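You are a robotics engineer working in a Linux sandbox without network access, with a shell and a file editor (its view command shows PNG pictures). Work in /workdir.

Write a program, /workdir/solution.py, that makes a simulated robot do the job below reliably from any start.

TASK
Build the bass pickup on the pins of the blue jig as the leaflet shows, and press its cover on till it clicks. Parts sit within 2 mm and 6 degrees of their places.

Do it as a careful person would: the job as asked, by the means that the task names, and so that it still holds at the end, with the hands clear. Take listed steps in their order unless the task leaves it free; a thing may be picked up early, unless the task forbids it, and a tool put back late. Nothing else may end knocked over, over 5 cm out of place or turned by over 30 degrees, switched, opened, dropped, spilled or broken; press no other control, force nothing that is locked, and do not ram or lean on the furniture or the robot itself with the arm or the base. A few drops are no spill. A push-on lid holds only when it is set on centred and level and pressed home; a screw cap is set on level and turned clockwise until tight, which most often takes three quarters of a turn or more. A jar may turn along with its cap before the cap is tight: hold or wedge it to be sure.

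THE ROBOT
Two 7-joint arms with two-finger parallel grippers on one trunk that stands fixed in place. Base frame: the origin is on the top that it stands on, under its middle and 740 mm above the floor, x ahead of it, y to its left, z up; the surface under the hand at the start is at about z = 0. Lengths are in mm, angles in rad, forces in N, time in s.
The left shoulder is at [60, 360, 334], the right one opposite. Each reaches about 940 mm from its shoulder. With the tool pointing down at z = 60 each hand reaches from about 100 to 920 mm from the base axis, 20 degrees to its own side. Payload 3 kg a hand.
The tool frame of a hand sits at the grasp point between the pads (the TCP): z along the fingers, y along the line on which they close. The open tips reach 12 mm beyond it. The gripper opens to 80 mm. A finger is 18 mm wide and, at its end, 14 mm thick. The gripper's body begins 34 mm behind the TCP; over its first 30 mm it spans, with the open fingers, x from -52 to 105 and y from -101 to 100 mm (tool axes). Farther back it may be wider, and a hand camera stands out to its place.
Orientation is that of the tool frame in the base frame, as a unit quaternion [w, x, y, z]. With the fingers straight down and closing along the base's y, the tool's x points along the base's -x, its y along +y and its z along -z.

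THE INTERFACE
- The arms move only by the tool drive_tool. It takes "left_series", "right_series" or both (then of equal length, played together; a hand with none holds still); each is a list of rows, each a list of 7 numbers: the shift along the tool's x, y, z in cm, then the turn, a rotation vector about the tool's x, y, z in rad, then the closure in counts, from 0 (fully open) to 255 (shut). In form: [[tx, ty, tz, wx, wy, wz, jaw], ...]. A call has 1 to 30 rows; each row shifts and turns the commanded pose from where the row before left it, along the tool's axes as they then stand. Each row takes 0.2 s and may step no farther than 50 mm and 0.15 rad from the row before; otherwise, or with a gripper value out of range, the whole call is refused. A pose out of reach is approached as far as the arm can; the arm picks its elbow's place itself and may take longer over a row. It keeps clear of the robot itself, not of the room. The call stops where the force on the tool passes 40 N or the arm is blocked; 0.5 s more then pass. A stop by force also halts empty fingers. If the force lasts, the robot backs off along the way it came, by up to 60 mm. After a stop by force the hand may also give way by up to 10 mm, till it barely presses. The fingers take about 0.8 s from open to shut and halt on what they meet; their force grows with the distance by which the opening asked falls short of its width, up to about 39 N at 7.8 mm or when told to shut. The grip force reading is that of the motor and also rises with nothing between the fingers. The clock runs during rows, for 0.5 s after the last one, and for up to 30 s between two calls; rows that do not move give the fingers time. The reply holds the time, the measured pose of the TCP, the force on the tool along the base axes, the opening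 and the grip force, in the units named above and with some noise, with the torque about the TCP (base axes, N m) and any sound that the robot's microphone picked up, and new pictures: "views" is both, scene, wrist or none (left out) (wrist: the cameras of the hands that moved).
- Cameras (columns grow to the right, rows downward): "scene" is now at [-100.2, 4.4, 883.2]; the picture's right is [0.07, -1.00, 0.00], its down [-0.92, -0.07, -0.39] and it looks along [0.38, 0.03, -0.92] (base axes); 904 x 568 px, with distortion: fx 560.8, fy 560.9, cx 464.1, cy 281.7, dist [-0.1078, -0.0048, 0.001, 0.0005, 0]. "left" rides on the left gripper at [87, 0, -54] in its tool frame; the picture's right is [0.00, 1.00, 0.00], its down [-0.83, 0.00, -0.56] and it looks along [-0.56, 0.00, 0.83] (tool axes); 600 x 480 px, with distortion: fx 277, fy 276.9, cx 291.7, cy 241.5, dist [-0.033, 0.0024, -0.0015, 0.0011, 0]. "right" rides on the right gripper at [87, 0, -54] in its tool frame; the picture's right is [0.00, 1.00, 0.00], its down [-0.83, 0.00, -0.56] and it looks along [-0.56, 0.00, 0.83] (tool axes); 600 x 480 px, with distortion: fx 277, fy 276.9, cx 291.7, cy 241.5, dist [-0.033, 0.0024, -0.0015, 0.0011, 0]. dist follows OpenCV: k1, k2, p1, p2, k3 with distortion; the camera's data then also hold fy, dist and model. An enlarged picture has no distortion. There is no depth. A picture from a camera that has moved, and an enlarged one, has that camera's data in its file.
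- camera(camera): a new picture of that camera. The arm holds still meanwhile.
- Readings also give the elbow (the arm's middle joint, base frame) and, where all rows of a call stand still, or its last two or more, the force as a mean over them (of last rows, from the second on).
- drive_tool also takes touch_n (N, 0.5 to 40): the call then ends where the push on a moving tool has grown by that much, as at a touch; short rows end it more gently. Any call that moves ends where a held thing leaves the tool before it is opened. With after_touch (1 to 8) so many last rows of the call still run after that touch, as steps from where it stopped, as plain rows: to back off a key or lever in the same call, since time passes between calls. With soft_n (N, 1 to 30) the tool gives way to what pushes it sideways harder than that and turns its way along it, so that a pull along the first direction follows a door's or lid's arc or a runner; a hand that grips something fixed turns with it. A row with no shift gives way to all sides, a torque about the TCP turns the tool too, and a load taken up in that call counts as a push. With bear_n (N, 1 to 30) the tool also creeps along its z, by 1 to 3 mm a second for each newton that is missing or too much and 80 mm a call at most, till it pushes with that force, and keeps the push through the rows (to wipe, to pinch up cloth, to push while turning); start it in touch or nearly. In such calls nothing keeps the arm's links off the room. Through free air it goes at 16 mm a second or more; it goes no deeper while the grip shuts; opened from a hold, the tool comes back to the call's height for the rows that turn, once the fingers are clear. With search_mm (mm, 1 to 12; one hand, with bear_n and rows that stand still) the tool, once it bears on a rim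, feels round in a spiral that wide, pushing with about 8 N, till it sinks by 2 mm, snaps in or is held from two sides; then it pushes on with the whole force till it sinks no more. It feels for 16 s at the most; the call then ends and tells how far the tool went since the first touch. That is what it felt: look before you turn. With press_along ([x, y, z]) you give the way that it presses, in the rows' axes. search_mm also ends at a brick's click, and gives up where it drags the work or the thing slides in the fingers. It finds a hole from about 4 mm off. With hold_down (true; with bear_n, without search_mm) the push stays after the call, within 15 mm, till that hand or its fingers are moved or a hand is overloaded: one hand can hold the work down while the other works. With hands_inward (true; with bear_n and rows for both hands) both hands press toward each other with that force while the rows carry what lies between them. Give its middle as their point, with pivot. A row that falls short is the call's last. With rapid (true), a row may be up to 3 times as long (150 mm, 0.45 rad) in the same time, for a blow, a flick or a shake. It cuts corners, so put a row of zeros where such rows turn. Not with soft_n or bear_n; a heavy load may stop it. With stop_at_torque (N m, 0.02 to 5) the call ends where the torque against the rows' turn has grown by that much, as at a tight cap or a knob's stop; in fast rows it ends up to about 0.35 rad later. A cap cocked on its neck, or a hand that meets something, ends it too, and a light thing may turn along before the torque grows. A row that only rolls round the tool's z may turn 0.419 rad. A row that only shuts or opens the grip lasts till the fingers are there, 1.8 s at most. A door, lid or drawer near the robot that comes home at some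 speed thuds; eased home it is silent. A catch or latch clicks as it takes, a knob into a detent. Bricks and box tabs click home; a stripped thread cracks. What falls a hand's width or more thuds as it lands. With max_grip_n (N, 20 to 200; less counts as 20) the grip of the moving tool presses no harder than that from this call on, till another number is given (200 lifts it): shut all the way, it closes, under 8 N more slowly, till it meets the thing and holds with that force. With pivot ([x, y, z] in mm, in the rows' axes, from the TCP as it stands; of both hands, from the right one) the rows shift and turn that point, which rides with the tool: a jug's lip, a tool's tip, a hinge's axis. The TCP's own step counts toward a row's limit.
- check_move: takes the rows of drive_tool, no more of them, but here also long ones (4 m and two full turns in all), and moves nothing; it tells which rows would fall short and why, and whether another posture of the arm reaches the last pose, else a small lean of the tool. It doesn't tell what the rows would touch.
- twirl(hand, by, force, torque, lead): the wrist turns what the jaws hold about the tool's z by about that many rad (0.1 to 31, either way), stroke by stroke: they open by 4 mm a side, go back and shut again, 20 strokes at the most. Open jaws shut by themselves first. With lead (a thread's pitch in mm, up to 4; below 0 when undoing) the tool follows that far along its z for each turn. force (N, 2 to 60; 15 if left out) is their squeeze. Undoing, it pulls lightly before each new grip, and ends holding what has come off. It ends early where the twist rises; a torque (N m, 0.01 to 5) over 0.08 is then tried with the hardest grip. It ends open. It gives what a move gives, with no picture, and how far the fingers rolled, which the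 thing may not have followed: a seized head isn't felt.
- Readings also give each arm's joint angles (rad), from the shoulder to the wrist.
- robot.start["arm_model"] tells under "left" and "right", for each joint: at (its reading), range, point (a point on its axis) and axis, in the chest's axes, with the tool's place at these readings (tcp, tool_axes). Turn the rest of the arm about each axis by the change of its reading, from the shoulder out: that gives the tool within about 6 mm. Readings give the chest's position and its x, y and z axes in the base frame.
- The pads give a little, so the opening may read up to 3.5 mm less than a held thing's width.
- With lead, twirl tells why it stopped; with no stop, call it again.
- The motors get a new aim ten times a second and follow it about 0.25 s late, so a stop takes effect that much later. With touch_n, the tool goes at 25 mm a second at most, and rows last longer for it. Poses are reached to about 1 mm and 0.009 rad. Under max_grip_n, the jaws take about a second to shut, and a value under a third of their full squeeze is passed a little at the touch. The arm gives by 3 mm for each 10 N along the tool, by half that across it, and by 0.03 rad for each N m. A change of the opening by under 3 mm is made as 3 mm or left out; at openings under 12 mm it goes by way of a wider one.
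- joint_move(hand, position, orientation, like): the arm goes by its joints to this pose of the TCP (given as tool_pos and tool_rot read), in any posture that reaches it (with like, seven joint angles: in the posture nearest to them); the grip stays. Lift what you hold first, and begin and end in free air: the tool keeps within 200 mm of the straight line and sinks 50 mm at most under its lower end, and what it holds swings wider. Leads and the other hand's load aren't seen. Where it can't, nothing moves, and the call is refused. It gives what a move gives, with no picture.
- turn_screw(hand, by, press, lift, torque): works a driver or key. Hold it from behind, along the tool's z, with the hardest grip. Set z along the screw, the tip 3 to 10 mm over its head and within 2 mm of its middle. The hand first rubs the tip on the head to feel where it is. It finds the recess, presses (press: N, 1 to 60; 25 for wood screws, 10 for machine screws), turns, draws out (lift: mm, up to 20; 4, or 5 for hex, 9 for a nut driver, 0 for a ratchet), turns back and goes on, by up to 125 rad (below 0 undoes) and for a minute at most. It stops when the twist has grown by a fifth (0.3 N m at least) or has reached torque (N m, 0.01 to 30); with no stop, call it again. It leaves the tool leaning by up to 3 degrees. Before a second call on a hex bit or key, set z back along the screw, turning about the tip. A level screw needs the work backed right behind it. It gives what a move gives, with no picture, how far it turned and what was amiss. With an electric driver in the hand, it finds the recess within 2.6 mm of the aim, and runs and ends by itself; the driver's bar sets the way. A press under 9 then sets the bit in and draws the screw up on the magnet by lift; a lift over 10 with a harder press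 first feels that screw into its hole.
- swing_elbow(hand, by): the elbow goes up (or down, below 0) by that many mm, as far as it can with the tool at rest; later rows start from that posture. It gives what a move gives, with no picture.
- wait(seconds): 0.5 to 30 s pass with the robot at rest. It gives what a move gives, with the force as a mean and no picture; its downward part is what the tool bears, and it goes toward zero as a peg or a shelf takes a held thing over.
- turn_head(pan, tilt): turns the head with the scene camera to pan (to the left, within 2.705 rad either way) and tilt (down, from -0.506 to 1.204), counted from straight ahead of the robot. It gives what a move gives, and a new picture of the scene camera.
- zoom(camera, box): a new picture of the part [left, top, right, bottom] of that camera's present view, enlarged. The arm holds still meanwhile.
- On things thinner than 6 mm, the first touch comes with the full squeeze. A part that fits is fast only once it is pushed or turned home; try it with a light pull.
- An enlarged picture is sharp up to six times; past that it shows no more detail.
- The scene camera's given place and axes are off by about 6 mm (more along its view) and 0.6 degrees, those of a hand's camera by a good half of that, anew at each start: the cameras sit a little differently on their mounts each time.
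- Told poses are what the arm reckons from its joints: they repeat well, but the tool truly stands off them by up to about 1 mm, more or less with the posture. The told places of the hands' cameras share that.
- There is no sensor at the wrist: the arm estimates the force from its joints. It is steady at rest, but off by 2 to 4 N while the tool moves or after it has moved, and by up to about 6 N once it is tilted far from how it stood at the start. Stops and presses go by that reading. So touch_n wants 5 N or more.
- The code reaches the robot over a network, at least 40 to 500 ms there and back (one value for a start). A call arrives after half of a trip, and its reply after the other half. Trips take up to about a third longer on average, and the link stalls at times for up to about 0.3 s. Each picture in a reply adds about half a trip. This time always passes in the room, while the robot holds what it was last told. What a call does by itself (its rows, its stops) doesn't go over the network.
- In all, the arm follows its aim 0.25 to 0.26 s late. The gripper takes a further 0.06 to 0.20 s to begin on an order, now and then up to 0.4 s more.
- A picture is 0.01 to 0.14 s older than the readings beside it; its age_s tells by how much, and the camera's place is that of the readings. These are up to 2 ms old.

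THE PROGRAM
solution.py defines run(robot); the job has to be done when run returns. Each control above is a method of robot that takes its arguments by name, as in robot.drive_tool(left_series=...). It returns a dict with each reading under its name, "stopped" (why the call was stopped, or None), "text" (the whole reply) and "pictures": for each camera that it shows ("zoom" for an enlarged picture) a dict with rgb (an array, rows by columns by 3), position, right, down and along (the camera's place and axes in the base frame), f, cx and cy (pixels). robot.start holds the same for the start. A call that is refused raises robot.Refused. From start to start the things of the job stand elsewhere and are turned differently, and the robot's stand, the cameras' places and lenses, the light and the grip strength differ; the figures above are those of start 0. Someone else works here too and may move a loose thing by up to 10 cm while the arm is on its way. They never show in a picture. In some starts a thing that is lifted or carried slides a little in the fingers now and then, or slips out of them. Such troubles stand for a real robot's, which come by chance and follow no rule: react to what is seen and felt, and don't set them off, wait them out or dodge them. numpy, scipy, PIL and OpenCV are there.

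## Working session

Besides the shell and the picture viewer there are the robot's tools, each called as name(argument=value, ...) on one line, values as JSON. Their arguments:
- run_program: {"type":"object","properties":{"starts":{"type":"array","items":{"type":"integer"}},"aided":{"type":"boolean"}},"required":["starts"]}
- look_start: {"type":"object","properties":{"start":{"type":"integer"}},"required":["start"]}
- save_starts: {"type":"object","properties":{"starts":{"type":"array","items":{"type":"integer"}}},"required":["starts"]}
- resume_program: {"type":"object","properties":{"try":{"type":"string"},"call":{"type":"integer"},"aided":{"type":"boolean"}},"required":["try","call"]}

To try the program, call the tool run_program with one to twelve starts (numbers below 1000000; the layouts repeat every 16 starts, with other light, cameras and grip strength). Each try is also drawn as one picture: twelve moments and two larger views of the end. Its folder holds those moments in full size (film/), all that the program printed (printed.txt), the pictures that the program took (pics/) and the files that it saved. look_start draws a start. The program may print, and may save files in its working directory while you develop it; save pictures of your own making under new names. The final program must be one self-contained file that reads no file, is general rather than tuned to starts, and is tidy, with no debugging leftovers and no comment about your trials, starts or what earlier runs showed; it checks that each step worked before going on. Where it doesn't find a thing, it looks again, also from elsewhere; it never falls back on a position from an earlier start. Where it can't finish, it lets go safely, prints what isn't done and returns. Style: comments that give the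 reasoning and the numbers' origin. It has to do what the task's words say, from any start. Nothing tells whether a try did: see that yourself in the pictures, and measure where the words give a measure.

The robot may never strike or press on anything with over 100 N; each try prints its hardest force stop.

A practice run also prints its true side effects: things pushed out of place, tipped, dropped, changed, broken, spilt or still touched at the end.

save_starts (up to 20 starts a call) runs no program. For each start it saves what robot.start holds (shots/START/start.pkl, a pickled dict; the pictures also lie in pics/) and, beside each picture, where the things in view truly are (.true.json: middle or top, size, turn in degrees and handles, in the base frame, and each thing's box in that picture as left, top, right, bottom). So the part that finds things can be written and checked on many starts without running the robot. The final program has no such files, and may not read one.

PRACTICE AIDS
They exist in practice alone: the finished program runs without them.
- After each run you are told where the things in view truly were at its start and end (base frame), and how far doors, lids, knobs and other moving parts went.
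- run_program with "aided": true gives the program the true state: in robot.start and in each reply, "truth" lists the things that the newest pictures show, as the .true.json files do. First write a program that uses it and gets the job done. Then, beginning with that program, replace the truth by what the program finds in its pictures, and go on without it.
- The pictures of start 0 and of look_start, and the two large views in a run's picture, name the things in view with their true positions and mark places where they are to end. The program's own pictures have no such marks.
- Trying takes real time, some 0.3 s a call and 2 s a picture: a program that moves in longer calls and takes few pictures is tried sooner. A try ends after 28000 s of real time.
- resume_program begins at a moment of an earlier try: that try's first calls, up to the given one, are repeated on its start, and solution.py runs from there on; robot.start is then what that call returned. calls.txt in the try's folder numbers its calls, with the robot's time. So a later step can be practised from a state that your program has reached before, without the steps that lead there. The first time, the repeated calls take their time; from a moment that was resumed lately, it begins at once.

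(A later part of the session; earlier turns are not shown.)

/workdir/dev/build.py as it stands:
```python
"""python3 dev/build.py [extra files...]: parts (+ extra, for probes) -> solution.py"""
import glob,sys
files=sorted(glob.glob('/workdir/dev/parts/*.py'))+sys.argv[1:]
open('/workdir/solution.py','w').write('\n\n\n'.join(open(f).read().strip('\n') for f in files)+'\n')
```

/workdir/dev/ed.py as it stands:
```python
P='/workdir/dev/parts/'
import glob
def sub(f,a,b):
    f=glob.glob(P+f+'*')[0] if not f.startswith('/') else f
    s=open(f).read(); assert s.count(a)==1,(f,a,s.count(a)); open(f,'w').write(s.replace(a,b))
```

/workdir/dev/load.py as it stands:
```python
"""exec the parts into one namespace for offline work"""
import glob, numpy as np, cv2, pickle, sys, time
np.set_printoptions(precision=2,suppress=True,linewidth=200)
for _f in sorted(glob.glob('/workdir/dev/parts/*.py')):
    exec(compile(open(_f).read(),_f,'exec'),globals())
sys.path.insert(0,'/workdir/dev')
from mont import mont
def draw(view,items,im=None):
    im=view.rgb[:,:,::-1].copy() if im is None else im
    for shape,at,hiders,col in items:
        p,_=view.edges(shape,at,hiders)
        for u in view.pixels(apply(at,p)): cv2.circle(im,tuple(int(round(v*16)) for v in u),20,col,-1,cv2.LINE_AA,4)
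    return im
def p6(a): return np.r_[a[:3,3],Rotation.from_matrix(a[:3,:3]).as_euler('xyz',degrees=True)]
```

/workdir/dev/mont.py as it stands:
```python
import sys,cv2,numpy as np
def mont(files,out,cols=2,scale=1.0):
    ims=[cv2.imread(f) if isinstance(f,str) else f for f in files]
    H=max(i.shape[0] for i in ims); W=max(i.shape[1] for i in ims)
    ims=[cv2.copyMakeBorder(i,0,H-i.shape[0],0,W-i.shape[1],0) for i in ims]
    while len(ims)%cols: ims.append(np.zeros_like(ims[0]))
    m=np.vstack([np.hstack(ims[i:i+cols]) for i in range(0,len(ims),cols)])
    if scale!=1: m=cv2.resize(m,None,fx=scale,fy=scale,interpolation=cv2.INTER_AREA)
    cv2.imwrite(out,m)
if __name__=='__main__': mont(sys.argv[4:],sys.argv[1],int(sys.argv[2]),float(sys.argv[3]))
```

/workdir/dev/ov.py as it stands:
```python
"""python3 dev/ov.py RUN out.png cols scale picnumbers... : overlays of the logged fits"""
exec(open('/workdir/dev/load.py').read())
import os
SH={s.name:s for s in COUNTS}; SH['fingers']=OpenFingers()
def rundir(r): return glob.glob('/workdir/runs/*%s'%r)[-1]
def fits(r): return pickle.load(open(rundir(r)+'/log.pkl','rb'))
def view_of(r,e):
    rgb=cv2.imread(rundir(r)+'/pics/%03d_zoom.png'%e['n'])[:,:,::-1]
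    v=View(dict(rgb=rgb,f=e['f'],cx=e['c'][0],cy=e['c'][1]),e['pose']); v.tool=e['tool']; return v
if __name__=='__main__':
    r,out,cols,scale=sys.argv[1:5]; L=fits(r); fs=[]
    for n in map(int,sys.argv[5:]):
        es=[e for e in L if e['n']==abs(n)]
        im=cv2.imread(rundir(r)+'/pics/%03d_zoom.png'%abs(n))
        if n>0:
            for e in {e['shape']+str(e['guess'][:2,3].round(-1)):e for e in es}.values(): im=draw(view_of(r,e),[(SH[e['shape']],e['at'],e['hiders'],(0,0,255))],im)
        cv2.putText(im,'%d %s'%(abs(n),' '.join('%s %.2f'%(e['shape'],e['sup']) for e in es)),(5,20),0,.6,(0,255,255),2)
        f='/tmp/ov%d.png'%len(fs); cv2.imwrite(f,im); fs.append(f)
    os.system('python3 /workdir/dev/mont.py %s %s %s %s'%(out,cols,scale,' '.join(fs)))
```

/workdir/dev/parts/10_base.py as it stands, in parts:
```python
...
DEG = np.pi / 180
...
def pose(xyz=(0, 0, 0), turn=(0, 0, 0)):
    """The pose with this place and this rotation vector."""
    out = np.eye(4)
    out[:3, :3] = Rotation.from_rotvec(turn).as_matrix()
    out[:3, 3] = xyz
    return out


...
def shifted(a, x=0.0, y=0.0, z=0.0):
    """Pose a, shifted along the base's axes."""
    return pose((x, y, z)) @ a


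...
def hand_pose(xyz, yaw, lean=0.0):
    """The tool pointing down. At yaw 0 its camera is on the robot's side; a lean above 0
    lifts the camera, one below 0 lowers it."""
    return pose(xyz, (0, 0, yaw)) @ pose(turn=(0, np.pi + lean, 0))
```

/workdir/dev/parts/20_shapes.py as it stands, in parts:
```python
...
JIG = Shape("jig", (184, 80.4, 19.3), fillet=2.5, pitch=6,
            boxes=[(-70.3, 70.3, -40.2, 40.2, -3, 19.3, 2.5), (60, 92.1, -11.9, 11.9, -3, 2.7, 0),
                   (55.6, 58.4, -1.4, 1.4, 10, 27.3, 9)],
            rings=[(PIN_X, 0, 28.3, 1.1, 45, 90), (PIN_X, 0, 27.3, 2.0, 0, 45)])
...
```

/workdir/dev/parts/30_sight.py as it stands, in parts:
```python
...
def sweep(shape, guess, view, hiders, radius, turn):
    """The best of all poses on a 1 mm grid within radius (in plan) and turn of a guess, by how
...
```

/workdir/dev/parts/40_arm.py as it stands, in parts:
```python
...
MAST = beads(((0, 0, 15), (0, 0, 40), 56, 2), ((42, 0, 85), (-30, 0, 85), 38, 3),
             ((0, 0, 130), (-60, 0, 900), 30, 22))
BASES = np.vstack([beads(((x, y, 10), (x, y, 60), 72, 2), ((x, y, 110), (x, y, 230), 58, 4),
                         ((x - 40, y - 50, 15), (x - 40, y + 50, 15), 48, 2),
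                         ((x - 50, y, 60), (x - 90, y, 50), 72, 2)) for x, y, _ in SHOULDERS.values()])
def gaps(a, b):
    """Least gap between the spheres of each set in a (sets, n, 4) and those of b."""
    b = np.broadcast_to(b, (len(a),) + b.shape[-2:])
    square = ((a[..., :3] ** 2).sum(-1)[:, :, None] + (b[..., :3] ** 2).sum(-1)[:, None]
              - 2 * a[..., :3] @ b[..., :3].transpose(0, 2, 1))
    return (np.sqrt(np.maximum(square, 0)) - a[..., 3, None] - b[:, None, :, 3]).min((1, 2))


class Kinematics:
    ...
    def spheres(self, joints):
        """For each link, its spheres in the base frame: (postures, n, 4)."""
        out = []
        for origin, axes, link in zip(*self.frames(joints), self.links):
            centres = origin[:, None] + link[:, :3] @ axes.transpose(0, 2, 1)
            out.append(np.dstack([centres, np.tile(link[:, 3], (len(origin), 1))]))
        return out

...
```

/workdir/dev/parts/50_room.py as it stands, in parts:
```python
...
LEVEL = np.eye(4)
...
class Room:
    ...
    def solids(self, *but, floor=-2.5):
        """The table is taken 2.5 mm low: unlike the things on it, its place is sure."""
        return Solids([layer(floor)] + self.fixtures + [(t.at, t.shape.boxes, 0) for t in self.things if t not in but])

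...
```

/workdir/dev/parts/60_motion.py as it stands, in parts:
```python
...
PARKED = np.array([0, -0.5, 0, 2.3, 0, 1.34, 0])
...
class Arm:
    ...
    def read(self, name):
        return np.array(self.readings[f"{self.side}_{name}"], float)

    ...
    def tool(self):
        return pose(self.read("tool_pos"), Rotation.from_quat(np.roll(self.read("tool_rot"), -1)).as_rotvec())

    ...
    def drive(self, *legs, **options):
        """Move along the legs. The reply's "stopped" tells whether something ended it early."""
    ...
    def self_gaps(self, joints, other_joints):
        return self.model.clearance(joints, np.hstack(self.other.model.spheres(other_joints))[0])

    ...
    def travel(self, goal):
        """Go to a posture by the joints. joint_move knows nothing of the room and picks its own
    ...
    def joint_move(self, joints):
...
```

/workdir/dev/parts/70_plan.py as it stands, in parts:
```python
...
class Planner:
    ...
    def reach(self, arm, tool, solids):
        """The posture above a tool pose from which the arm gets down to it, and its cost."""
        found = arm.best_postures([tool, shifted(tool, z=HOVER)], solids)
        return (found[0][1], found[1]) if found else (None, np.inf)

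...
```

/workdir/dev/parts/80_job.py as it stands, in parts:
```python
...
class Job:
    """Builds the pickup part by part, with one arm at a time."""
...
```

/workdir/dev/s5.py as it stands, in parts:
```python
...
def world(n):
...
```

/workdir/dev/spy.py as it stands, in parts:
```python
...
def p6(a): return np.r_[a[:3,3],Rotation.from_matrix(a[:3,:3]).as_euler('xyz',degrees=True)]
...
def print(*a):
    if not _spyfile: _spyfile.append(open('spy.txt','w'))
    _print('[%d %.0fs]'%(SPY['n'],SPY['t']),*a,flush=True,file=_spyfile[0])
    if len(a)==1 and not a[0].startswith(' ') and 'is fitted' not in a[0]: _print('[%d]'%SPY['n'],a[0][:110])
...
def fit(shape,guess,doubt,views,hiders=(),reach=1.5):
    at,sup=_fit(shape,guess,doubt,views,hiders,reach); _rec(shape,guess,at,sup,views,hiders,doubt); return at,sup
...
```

```bash
cd /workdir; python3 dev/ov.py 015_start14 pics/m.png 2 1 16 34 36 195; sed -n 90,200p runs/015_start14/spy.txt | grep -v "fit \|drive" | cut -c1-200 | head -30
```

```text
[232 417s] fitting the baseplate: the baseplate does not go in
[244 434s]  FIND {'block': 1, 'cover': 1, 'baseplate': 1, 'coil': 2, 'magnet': 1, 'spacer': 2, 'pole': 8} -> bl(251,-194|91) co(439,205|95) ba(169,129|87) co(226,-10|100) co(337,188|94) ma(128,-179|71
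[244 434s]  PLAN baseplate [169. 129.]  seat right lean -0 yaw -1 open 60.4 cost 1.6 to [340.  -0.] q [ 1.28  0.42 -0.    2.34  0.    0.38  1.29] 0.3s
[248 452s] fitting the baseplate: the baseplate is not where it was seen
[256 461s]  FIND {'block': 1, 'cover': 1, 'baseplate': 2, 'coil': 2, 'magnet': 1, 'spacer': 2, 'pole': 8} -> bl(251,-194|90) co(439,206|96) ba(143,196|83) co(226,-10|99) co(337,188|94) ma(128,-179|68)
[256 461s]  PLAN baseplate [143. 196.]  seat right lean -0 yaw 11 open 60.4 cost 1.9 to [340.  -0.] q [ 1.36  0.54 -0.    2.11  0.    0.49  1.16] 0.2s
[258 476s]   REFUSED joint_move it found no way there; nothing moved
[259 476s]   REFUSED joint_move it found no way there; nothing moved
[261 480s]   REFUSED joint_move it found no way there; nothing moved
[263 482s]   REFUSED joint_move it found no way there; nothing moved
[263 482s] fitting the baseplate: the robot finds no way there
[270 488s]  FIND {'block': 1, 'cover': 1, 'baseplate': 2, 'coil': 2, 'magnet': 1, 'spacer': 2, 'pole': 8} -> bl(251,-194|92) co(439,206|95) ba(143,196|83) co(226,-10|99) co(337,188|94) ma(128,-179|68)
[270 488s]  PLAN baseplate [143. 196.]  seat right lean -0 yaw 11 open 60.4 cost 1.9 to [340.  -0.] q [1.36 0.54 0.   2.11 0.   0.49 1.16] 0.1s
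[272 503s]   REFUSED joint_move it found no way there; nothing moved
[273 503s]   REFUSED joint_move it found no way there; nothing moved
[275 506s]   REFUSED joint_move it found no way there; nothing moved
[277 509s]   REFUSED joint_move it found no way there; nothing moved
[277 509s] fitting the baseplate: the robot finds no way there
[284 514s]  FIND {'block': 1, 'cover': 1, 'baseplate': 2, 'coil': 2, 'magnet': 1, 'spacer': 2, 'pole': 8} -> bl(251,-194|91) co(439,206|96) ba(143,196|84) co(226,-10|99) co(337,188|94) ma(128,-179|69)
[284 514s]  PLAN baseplate [143. 196.]  seat right lean -0 yaw 11 open 60.4 cost 1.9 to [340.  -0.] q [ 1.36  0.54 -0.    2.11  0.    0.49  1.16] 0.2s
[286 529s]   REFUSED joint_move it found no way there; nothing moved
[287 529s]   REFUSED joint_move it found no way there; nothing moved
[290 535s]  PLAN baseplate [145. 194.]  seat right lean -0 yaw 12 open 60.4 cost 1.1 to [340.  -0.] q [ 1.36  0.54 -0.    2.11  0.    0.49  1.15] 0.1s
[294 543s]    took baseplate w 52.1 hold [ 38.32  -0.    15.65 179.98  -0.12 179.93]
[336 608s] fitting the baseplate: the baseplate does not go in
[348 625s]  FIND {'block': 1, 'cover': 1, 'baseplate': 2, 'coil': 2, 'magnet': 1, 'spacer': 2, 'pole': 8} -> bl(251,-194|91) co(439,206|96) ba(122,57|87) co(226,-10|100) co(337,188|94) ma(128,-179|73)
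[348 625s]  PLAN baseplate [122.  57.]  seat right lean -0 yaw -90 open 60.4 cost 5.9 to [341.  -1.] q [ 0.39  0.59  0.91  2.44 -1.    0.55 -2.58] 0.1s
[353 644s]  PLAN baseplate [125.  56.]  seat right lean -0 yaw 90 open 60.4 cost 3.5 to [341.  -1.] q [ 0.52  0.5   0.78  2.45 -0.86  0.46  0.47] 0.1s
[359 660s]    took baseplate w 52.1 hold [  38.18   -0.     15.53  179.87   -0.01 -179.81][ WARN:0@1.007] global loadsave.cpp:275 findDecoder imread_('/workdir/runs/015_start14/pics/016_zoom.png'): can't open/read file: check file path/integrity
[ WARN:0@1.008] global loadsave.cpp:275 findDecoder imread_('/workdir/runs/015_start14/pics/016_zoom.png'): can't open/read file: check file path/integrity
Traceback (most recent call last):
  File "/workdir/dev/ov.py", line 16, in <module>
    for e in {e['shape']+str(e['guess'][:2,3].round(-1)):e for e in es}.values(): im=draw(view_of(r,e),[(SH[e['shape']],e['at'],e['hiders'],(0,0,255))],im)
                                                                                          ~~~~~~~^^^^^
  File "/workdir/dev/ov.py", line 8, in view_of
    rgb=cv2.imread(rundir(r)+'/pics/%03d_zoom.png'%e['n'])[:,:,::-1]
        ~~~~~~~~~~~~~~~~~~~~~~~~~~~~~~~~~~~~~~~~~~~~~~~~~~^^^^^^^^^^
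TypeError: 'NoneType' object is not subscriptable
```

View /workdir/pics/m.png

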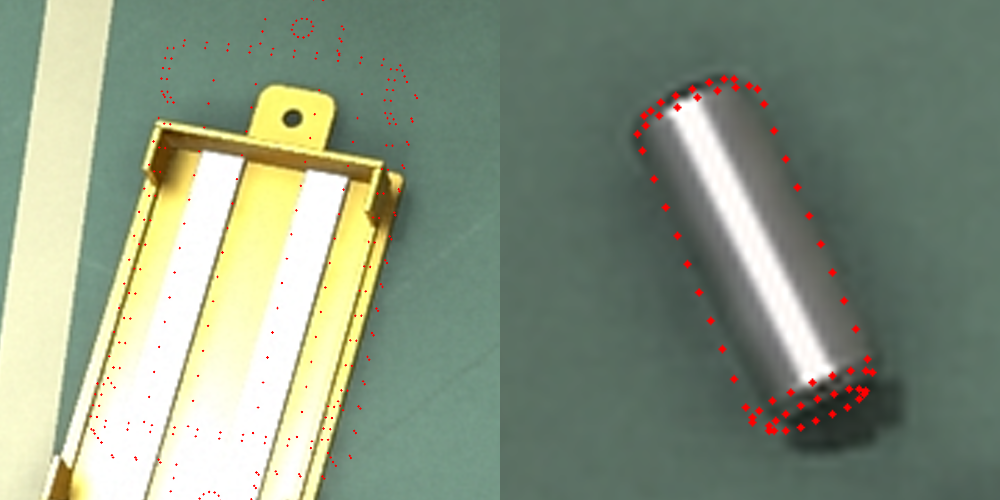

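```bash
cd /workdir; ls runs/015_start14/pics/*.png | wc -l; ls runs/015_start14/pics | grep png | head -30 | tr '\n' ' '; ls runs/015_start14/pics | grep png | tail -3;  grep -c zoom runs/015_start14/calls.txt; head -20 runs/015_start14/calls.txt | tr '\n' ';'; cat runs/015_start14/pics/003_zoom.json
```

```text
239
000_left.png 000_right.png 000_scene.png 003_zoom.png 004_zoom.png 008_zoom.png 009_zoom.png 010_zoom.png 011_zoom.png 013_zoom.png 014_zoom.png 015_zoom.png 019_zoom.png 020_zoom.png 023_zoom.png 025_zoom.png 026_zoom.png 027_zoom.png 028_zoom.png 032_zoom.png 033_zoom.png 043_zoom.png 045_zoom.png 049_zoom.png 051_zoom.png 055_zoom.png 057_zoom.png 061_zoom.png 063_zoom.png 067_zoom.png 562_zoom.png
572_zoom.png
574_zoom.png
236
1 1.1 s drive_tool;2 2.8 s joint_move;3 3.2 s zoom;4 4.0 s zoom;5 6.1 s drive_tool;6 8.2 s joint_move;7 8.7 s zoom;8 9.4 s zoom;9 10.8 s zoom;10 11.6 s zoom;11 12.3 s zoom;12 13.2 s zoom;13 14.0 s zoom;14 19.1 s joint_move;15 21.8 s joint_move;16 22.4 s zoom;17 24.5 s zoom;18 29.2 s joint_move;19 29.8 s zoom;20 30.7 s zoom;{"position": [375.2, -359.4, 490.9], "right": [0.0001, 1.0, 0.0013], "down": [0.8274, -0.0008, 0.5617], "along": [0.5617, 0.001, -0.8274], "f": 1012.0, "cx": 877.3, "cy": -209.9, "age_s": 0.018}
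```

```bash
cd /workdir; python3 - <<'EOF'
exec(open('/workdir/dev/ed.py').read())
S='/workdir/dev/ov.py'
sub(S,"def view_of(r,e):\n    rgb=cv2.imread(rundir(r)+'/pics/%03d_zoom.png'%e['n'])","""def png(r,n):
    d=rundir(r); calls=[int(l.split()[0]) for l in open(d+'/calls.txt') if l.split()[-1]=='zoom']
    fs=sorted(glob.glob(d+'/pics/*_zoom.png'),key=lambda f:int(os.path.basename(f).split('_')[0]))
    return fs[calls.index(n)-len(calls)]
def view_of(r,e):
    rgb=cv2.imread(png(r,e['n']))""")
sub(S,"cv2.imread(rundir(r)+'/pics/%03d_zoom.png'%abs(n))","cv2.imread(png(r,abs(n)))")
EOF
python3 dev/ov.py 015_start14 pics/m.png 2 1 16 34 36 195
```

```text
(no output)
```

View /workdir/pics/m.png

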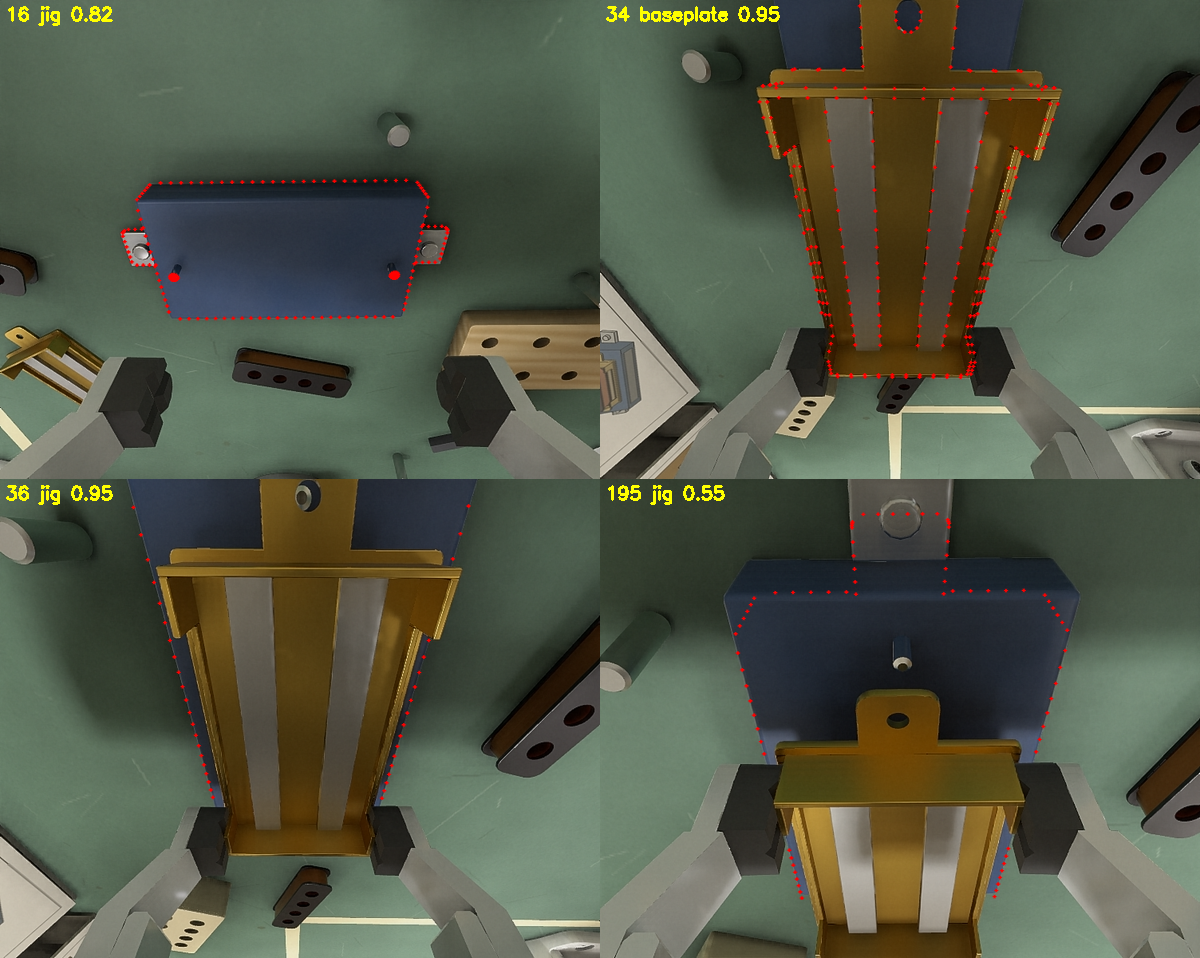

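```bash
cd /workdir; cat > dev/p4.py <<'EOF'
import pickle
def run(robot):
    job=Job(robot); job.room.fixtures=[(LEVEL, np.array([[(450, -900, 0), (900, 900, 270)]]), 0)]
    for a in job.arms:
        a.drive((shifted(a.aim,z=60),40)); a.travel(PARKED)
    a=job.arms[0]; rng=np.random.default_rng(0); out=[]
    def err(T):
        t=a.tool; return np.r_[t[:3,3]-T[:3,3],Rotation.from_matrix(t[:3,:3]@T[:3,:3].T).as_rotvec()/DEG]
    for k in range(24):
        T=hand_pose((330+rng.uniform(-30,30),-20+rng.uniform(-30,30),80),(90 if k%8<4 else -90)*DEG)
        q,_=job.planner.reach(a,T,job.room.solids()); a.travel(q); a.joint_move(q); E=[err(shifted(T,z=40))]
        r=a.drive((shifted(T,z=10),5),touch_n=8); E.append(err(shifted(T,z=10)))
        T=shifted(T,*rng.uniform(-1,1,2))@pose(turn=rng.uniform(-.3,.3,3)*DEG); C=np.zeros(6)
        for z in(7,4,1,-2,-8):
            G=shifted(T,z=z); H=shifted(G,*-C[:3]); H[:3,:3]=Rotation.from_rotvec(-C[3:]*DEG).as_matrix()@G[:3,:3]
            r=a.drive((H,1.5),touch_n=12); E.append(err(G))
            if k%2 and z in(7,4): C+=E[-1]*(1 if z==7 else .6)
        out.append(E)
    pickle.dump((np.array(out),r['text']),open('log.pkl','wb'))
EOF
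python3 dev/build.py dev/p4.py
```

```text
(no output)
```

run_program(starts=[14,9], aided=true)

```text
start 14: the program crashed; ended at 24 s after 14 calls; force stops 0; side effects: none; picture: runs/016_start14/film.png
truly, at the start (base frame, mm): brass baseplate middle [215.0, 154.0, 7.0], turned 29.0 degrees; ceramic bar magnet middle [130.0, -179.0, 4.0], turned -67.0 degrees; maple spacer middle [367.0, -225.0, 4.0], turned -103.0 degrees; wound coil middle [337.0, 187.0, 7.0], turned -109.0 degrees; maple spacer middle [438.0, -194.0, 4.0], turned -107.0 degrees; wound coil middle [228.0, -10.0, 7.0], turned 74.0 degrees; steel pole piece middle [86.0, -112.0, 12.0], turned -3.0 degrees; steel pole piece middle [499.0, -83.0, 12.0], turned 36.0 degrees; steel pole piece middle [410.0, -57.0, 12.0], turned 105.0 degrees; steel pole piece middle [416.0, -288.0, 12.0], turned 134.0 degrees; steel pole piece middle [469.0, -83.0, 12.0], turned -140.0 degrees; steel pole piece middle [486.0, -182.0, 12.0], turned 109.0 degrees; steel pole piece middle [186.0, -193.0, 12.0], turned -81.0 degrees; steel pole piece middle [314.0, -190.0, 12.0], turned 23.0 degrees; cream pickup cover middle [438.0, 205.0, 12.0], turned -116.0 degrees; bass pickup leaflet middle [627.0, -7.0, 133.0], turned -90.0 degrees
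truly, at the end (base frame, mm): brass baseplate middle [215.0, 154.0, 7.0], turned 29.0 degrees; ceramic bar magnet middle [130.0, -179.0, 4.0], turned -67.0 degrees; maple spacer middle [367.0, -225.0, 4.0], turned -103.0 degrees; wound coil middle [337.0, 187.0, 7.0], turned -109.0 degrees; maple spacer middle [438.0, -194.0, 4.0], turned -107.0 degrees; wound coil middle [228.0, -10.0, 7.0], turned 74.0 degrees; steel pole piece middle [86.0, -112.0, 12.0], turned -3.0 degrees; steel pole piece middle [499.0, -83.0, 12.0], turned 36.0 degrees; steel pole piece middle [410.0, -57.0, 12.0], turned 105.0 degrees; steel pole piece middle [416.0, -288.0, 12.0], turned 134.0 degrees; steel pole piece middle [469.0, -83.0, 12.0], turned -140.0 degrees; steel pole piece middle [486.0, -182.0, 12.0], turned 109.0 degrees; steel pole piece middle [186.0, -193.0, 12.0], turned -81.0 degrees; steel pole piece middle [314.0, -190.0, 12.0], turned 23.0 degrees; cream pickup cover middle [438.0, 205.0, 12.0], turned -116.0 degrees; pole block middle [252.0, -192.0, 7.0], turned -90.0 degrees
Traceback (most recent call last):
  File "solution.py", line 1574, in run
    q,_=job.planner.reach(a,T,job.room.solids()); a.travel(q); a.joint_move(q); E=[err(shifted(T,z=40))]
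                                                  ~~~~~~~~^^^
  File "solution.py", line 911, in travel
    while abs(goal - self.joints).max() > 0.03 and len(refused) < 4:
              ~~~~~^~~~~~~~~~~~~
TypeError: unsupported operand type(s) for -: 'NoneType' and 'float'

start 9: the program crashed; ended at 18 s after 14 calls; force stops 0; side effects: none; picture: runs/016_start9/film.png
truly, at the start (base frame, mm): brass baseplate middle [208.0, 207.0, 7.0], turned -9.0 degrees; ceramic bar magnet middle [307.0, -307.0, 4.0], turned -164.0 degrees; maple spacer middle [494.0, -172.0, 4.0], turned -73.0 degrees; wound coil middle [461.0, 79.0, 7.0], turned -15.0 degrees; maple spacer middle [419.0, -166.0, 4.0], turned -75.0 degrees; wound coil middle [230.0, -50.0, 7.0], turned -172.0 degrees; steel pole piece middle [218.0, -3.0, 12.0], turned 173.0 degrees; steel pole piece middle [202.0, -320.0, 12.0], turned 141.0 degrees; steel pole piece middle [392.0, -42.0, 12.0], turned 71.0 degrees; steel pole piece middle [412.0, 27.0, 12.0], turned -105.0 degrees; steel pole piece middle [357.0, -126.0, 12.0], turned -20.0 degrees; steel pole piece middle [389.0, 22.0, 12.0], turned 128.0 degrees; steel pole piece middle [44.0, -142.0, 12.0], turned -11.0 degrees; steel pole piece middle [365.0, -262.0, 12.0], turned -23.0 degrees; cream pickup cover middle [384.0, 216.0, 12.0], turned 139.0 degrees; bass pickup leaflet middle [633.0, -50.0, 133.0], turned -92.0 degrees
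truly, at the end (base frame, mm): brass baseplate middle [208.0, 207.0, 7.0], turned -9.0 degrees; ceramic bar magnet middle [307.0, -307.0, 4.0], turned -164.0 degrees; wound coil middle [461.0, 79.0, 7.0], turned -15.0 degrees; maple spacer middle [419.0, -166.0, 4.0], turned -75.0 degrees; wound coil middle [230.0, -50.0, 7.0], turned -172.0 degrees; steel pole piece middle [218.0, -3.0, 12.0], turned 173.0 degrees; steel pole piece middle [202.0, -320.0, 12.0], turned 141.0 degrees; steel pole piece middle [392.0, -42.0, 12.0], turned 71.0 degrees; steel pole piece middle [412.0, 27.0, 12.0], turned -105.0 degrees; steel pole piece middle [357.0, -126.0, 12.0], turned -20.0 degrees; steel pole piece middle [389.0, 22.0, 12.0], turned 128.0 degrees; steel pole piece middle [44.0, -142.0, 12.0], turned -11.0 degrees; steel pole piece middle [365.0, -262.0, 12.0], turned -23.0 degrees; cream pickup cover middle [384.0, 216.0, 12.0], turned 139.0 degrees; pole block middle [252.0, -193.0, 7.0], turned -90.0 degrees; bass pickup leaflet middle [633.0, -50.0, 133.0], turned -92.0 degrees
Traceback (most recent call last):
  File "solution.py", line 1574, in run
    q,_=job.planner.reach(a,T,job.room.solids()); a.travel(q); a.joint_move(q); E=[err(shifted(T,z=40))]
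                                                  ~~~~~~~~^^^
  File "solution.py", line 911, in travel
    while abs(goal - self.joints).max() > 0.03 and len(refused) < 4:
              ~~~~~^~~~~~~~~~~~~
TypeError: unsupported operand type(s) for -: 'NoneType' and 'float'
```

```bash
cd /workdir; python3 - <<'EOF'
import pickle,glob,numpy as np
np.set_printoptions(precision=2,suppress=True,linewidth=200)
for f in glob.glob('runs/016*/log.pkl'):
    E,t=pickle.load(open(f,'rb'))
    print(f); 
    for k in(0,1): print('corrected' if k else 'plain'); print(np.sqrt((E[k::2]**2).mean(0)))
    print(E[:6,:,0]); print(E[:6,:,1])
print(t[:1500])
EOF
```

```text
Traceback (most recent call last):
  File "<stdin>", line 8, in <module>
NameError: name 't' is not defined
```

```bash
cd /workdir; sed -i 's/330+rng.uniform(-30,30)/310+rng.uniform(-20,20)/; s/    a=job.arms\[0\]; rng/    job.room.fixtures=[(LEVEL, np.array([[(500, -900, 0), (900, 900, 270)]]), 0)]; a=job.arms[0]; rng/; s/q,_=job.planner.reach(a,T,job.room.solids()); a.travel(q)/q,_=job.planner.reach(a,T,job.room.solids())\n        if q is None: continue\n        a.travel(q)/' dev/p4.py; python3 dev/build.py dev/p4.py; python3 -c "import ast;ast.parse(open('solution.py').read())"
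```

```text
(no output)
```

run_program(starts=[14], aided=true)

```text
start 14: the program ran to its end; ended at 348 s after 203 calls; force stops 0; side effects: none; picture: runs/017_start14/film.png
truly, at the start (base frame, mm): brass baseplate middle [215.0, 154.0, 7.0], turned 29.0 degrees; ceramic bar magnet middle [130.0, -179.0, 4.0], turned -67.0 degrees; maple spacer middle [367.0, -225.0, 4.0], turned -103.0 degrees; wound coil middle [337.0, 187.0, 7.0], turned -109.0 degrees; maple spacer middle [438.0, -194.0, 4.0], turned -107.0 degrees; wound coil middle [228.0, -10.0, 7.0], turned 74.0 degrees; steel pole piece middle [86.0, -112.0, 12.0], turned -3.0 degrees; steel pole piece middle [499.0, -83.0, 12.0], turned 36.0 degrees; steel pole piece middle [410.0, -57.0, 12.0], turned 105.0 degrees; steel pole piece middle [416.0, -288.0, 12.0], turned 134.0 degrees; steel pole piece middle [469.0, -83.0, 12.0], turned -140.0 degrees; steel pole piece middle [486.0, -182.0, 12.0], turned 109.0 degrees; steel pole piece middle [186.0, -193.0, 12.0], turned -81.0 degrees; steel pole piece middle [314.0, -190.0, 12.0], turned 23.0 degrees; cream pickup cover middle [438.0, 205.0, 12.0], turned -116.0 degrees; bass pickup leaflet middle [627.0, -7.0, 133.0], turned -90.0 degrees
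truly, at the end (base frame, mm): brass baseplate middle [215.0, 154.0, 7.0], turned 29.0 degrees; ceramic bar magnet middle [130.0, -179.0, 4.0], turned -67.0 degrees; maple spacer middle [367.0, -225.0, 4.0], turned -103.0 degrees; wound coil middle [337.0, 187.0, 7.0], turned -109.0 degrees; maple spacer middle [438.0, -194.0, 4.0], turned -107.0 degrees; wound coil middle [228.0, -10.0, 7.0], turned 74.0 degrees; steel pole piece middle [86.0, -112.0, 12.0], turned -3.0 degrees; steel pole piece middle [499.0, -83.0, 12.0], turned 36.0 degrees; steel pole piece middle [410.0, -57.0, 12.0], turned 105.0 degrees; steel pole piece middle [416.0, -288.0, 12.0], turned 134.0 degrees; steel pole piece middle [469.0, -83.0, 12.0], turned -140.0 degrees; steel pole piece middle [486.0, -182.0, 12.0], turned 109.0 degrees; steel pole piece middle [186.0, -193.0, 12.0], turned -81.0 degrees; steel pole piece middle [314.0, -190.0, 12.0], turned 23.0 degrees; cream pickup cover middle [438.0, 205.0, 12.0], turned -116.0 degrees; pole block middle [252.0, -192.0, 7.0], turned -90.0 degrees
```

```bash
cd /workdir; python3 - <<'EOF'
import pickle,glob,numpy as np
np.set_printoptions(precision=2,suppress=True,linewidth=200)
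for f in glob.glob('runs/017*/log.pkl'):
    E,t=pickle.load(open(f,'rb'))
    print(f,len(E)); 
    for k in(0,1): print('corrected' if k else 'plain'); print(np.sqrt((E[k::2]**2).mean(0)))
    print(E[:6,:,0]); print(E[:6,:,1])
print(t[:1200])
EOF
```

```text
runs/017_start14/log.pkl 24
plain
[[0.28 0.27 0.28 0.11 0.14 0.11]
 [0.28 0.23 0.2  0.11 0.16 0.11]
 [0.41 0.37 0.28 0.14 0.18 0.17]
 [0.4  0.3  0.35 0.15 0.18 0.18]
 [0.32 0.23 0.34 0.15 0.19 0.17]
 [0.32 0.24 0.29 0.14 0.19 0.18]
 [0.2  0.34 0.27 0.14 0.18 0.18]]
corrected
[[0.31 0.2  0.28 0.15 0.12 0.12]
 [0.22 0.21 0.31 0.15 0.13 0.16]
 [0.4  0.34 0.32 0.23 0.12 0.17]
 [0.47 0.44 0.36 0.23 0.17 0.18]
 [0.3  0.29 0.39 0.24 0.19 0.21]
 [0.3  0.3  0.33 0.25 0.2  0.2 ]
 [0.35 0.32 0.38 0.24 0.2  0.19]]
[[-0.28  0.22 -0.26  0.04  0.04  0.14 -0.06]
 [-0.18 -0.08  0.05  0.15  0.25  0.15  0.35]
 [ 0.21  0.11 -0.61 -0.41  0.09  0.09  0.29]
 [-0.37 -0.17 -0.67  0.13  0.23  0.33  0.33]
 [-0.02 -0.62  0.2   0.3   0.4   0.4   0.2 ]
 [-0.51  0.19 -0.09  0.21  0.01  0.01  0.31]]
[[-0.49  0.21  0.48  0.38  0.18  0.48  0.48]
 [ 0.08  0.08 -0.35  0.95  0.15  0.15 -0.15]
 [ 0.06  0.26  0.08 -0.02 -0.02  0.08  0.18]
 [ 0.26  0.16 -0.07  0.43  0.33  0.73 -0.27]
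 [-0.03  0.07 -0.01  0.29 -0.01 -0.11 -0.11]
 [-0.15 -0.05 -0.42  0.58  0.38  0.28  0.68]]
time: 347.8
left_tool_pos: [461.7, 360.0, 437.2]
left_tool_rot: [0.001, -0.002, 1.0, 0.0]
left_force: [-0.9, -0.5, 0.2]
left_ft_torque: [-0.04, 0.02, -0.04]
left_gripper_width: 80.1
left_finger_force: 0.1
left_joint angles: [0.002, -0.499, -0.002, 2.3, 0.0, 1.34, 0.003]
left_elbow: [-18.8, 360.2, 650.8]
right_tool_pos: [308.7, -20.3, 71.7]
right_tool_rot: [0.0, 0.709, 0.705, -0.003]
right_force: [0.2, 0.7, 0.6]
right_ft_torque: [-0.18, 0.16, 0.04]
right_gripper_width: 80.1
right_finger_force: 0.0
right_joint angles: [-0.164, 0.429, 0.948, 2.58, -0.871, 0.459, -3.15]
right_elbow: [244.0, -322.1, 600.9]
right joints allow a turn about the tool's z of: [6.283, -0.698]
chest position: [-0.1, -0.1, 334.0]
chest axes: [[1.0, 0.0, 0.0], [0.0, 1.0, 0.0], [0.0, 0.0, 1.0]]
head pan, tilt: [-0.197, 1.162]
```

```bash
cd /workdir; sed -n 254,292p runs/015_start14/calls.txt | tr '\n' ';'; cat > /tmp/t.py <<'EOF'
__name__='x'
exec(open('/workdir/dev/s5.py').read())
room,arms,P=world(30); a=arms[1]
q=np.array([1.36,.54,0,2.11,0,.49,1.16])
print(p6(a.model.tool(q)))
line=np.linspace(PARKED,q,13)
print(a.self_gaps(line,PARKED))
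L=a.model.spheres(q); O=np.hstack(a.other.model.spheres(PARKED))[0]
for i in range(2,7): print(i,[round(float(gaps(L[i],x)[0])) for x in (MAST,BASES,O)])
exec(open('/workdir/dev/ov.py').read())
F=fits('015_start14'); e=[e for e in F if e['n']==195][0]; v=view_of('015_start14',e)
g=sweep(JIG,shifted(e['at'],y=-10),v,e['hiders'],3,DEG); at,s=fit(JIG,g,(3,3,.7,.2,.2,2),[v],e['hiders'],.8); print(p6(at),s)
im=draw(v,[(JIG,at,e['hiders'],(0,0,255))]); cv2.imwrite('/workdir/pics/m.png',cv2.resize(im[:260,200:600],None,fx=2.5,fy=2.5,interpolation=cv2.INTER_CUBIC))
EOF
python3 /tmp/t.py
```

```text
254 463.1 s zoom;255 464.0 s zoom;256 464.8 s zoom;257 476.1 s joint_move;258 479.5 s joint_move;259 482.1 s joint_move;260 485.5 s joint_move;261 487.8 s joint_move;262 488.3 s zoom;263 489.1 s zoom;264 490.1 s zoom;265 490.9 s zoom;266 491.6 s zoom;267 503.0 s joint_move;268 506.4 s joint_move;269 508.7 s joint_move;270 512.3 s joint_move;271 514.4 s joint_move;272 515.0 s zoom;273 515.9 s zoom;274 516.7 s zoom;275 517.4 s zoom;276 518.2 s zoom;277 529.3 s joint_move;278 533.5 s joint_move;279 535.2 s joint_move;280 535.8 s zoom;281 538.0 s drive_tool;282 538.5 s check_move;283 541.3 s drive_tool;284 543.4 s drive_tool;285 545.4 s drive_tool;286 549.3 s joint_move;287 549.8 s zoom;288 552.6 s drive_tool;289 553.1 s zoom;290 556.4 s drive_tool;291 558.0 s drive_tool;292 558.5 s zoom;[ 180.43  202.81   56.18  179.92    0.04 -168.54]
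[ 96.2   97.4   98.97 100.87 103.04 105.44 107.99 110.63 113.29 115.91 114.36  76.88  46.09]
2 [63, 179, 327]
3 [77, 291, 238]
4 [61, 125, 67]
5 [126, 94, 48]
6 [134, 46, 67]
[340.53  -7.38  -0.33   0.2   -0.01  90.13] 0.8804833564947703
```

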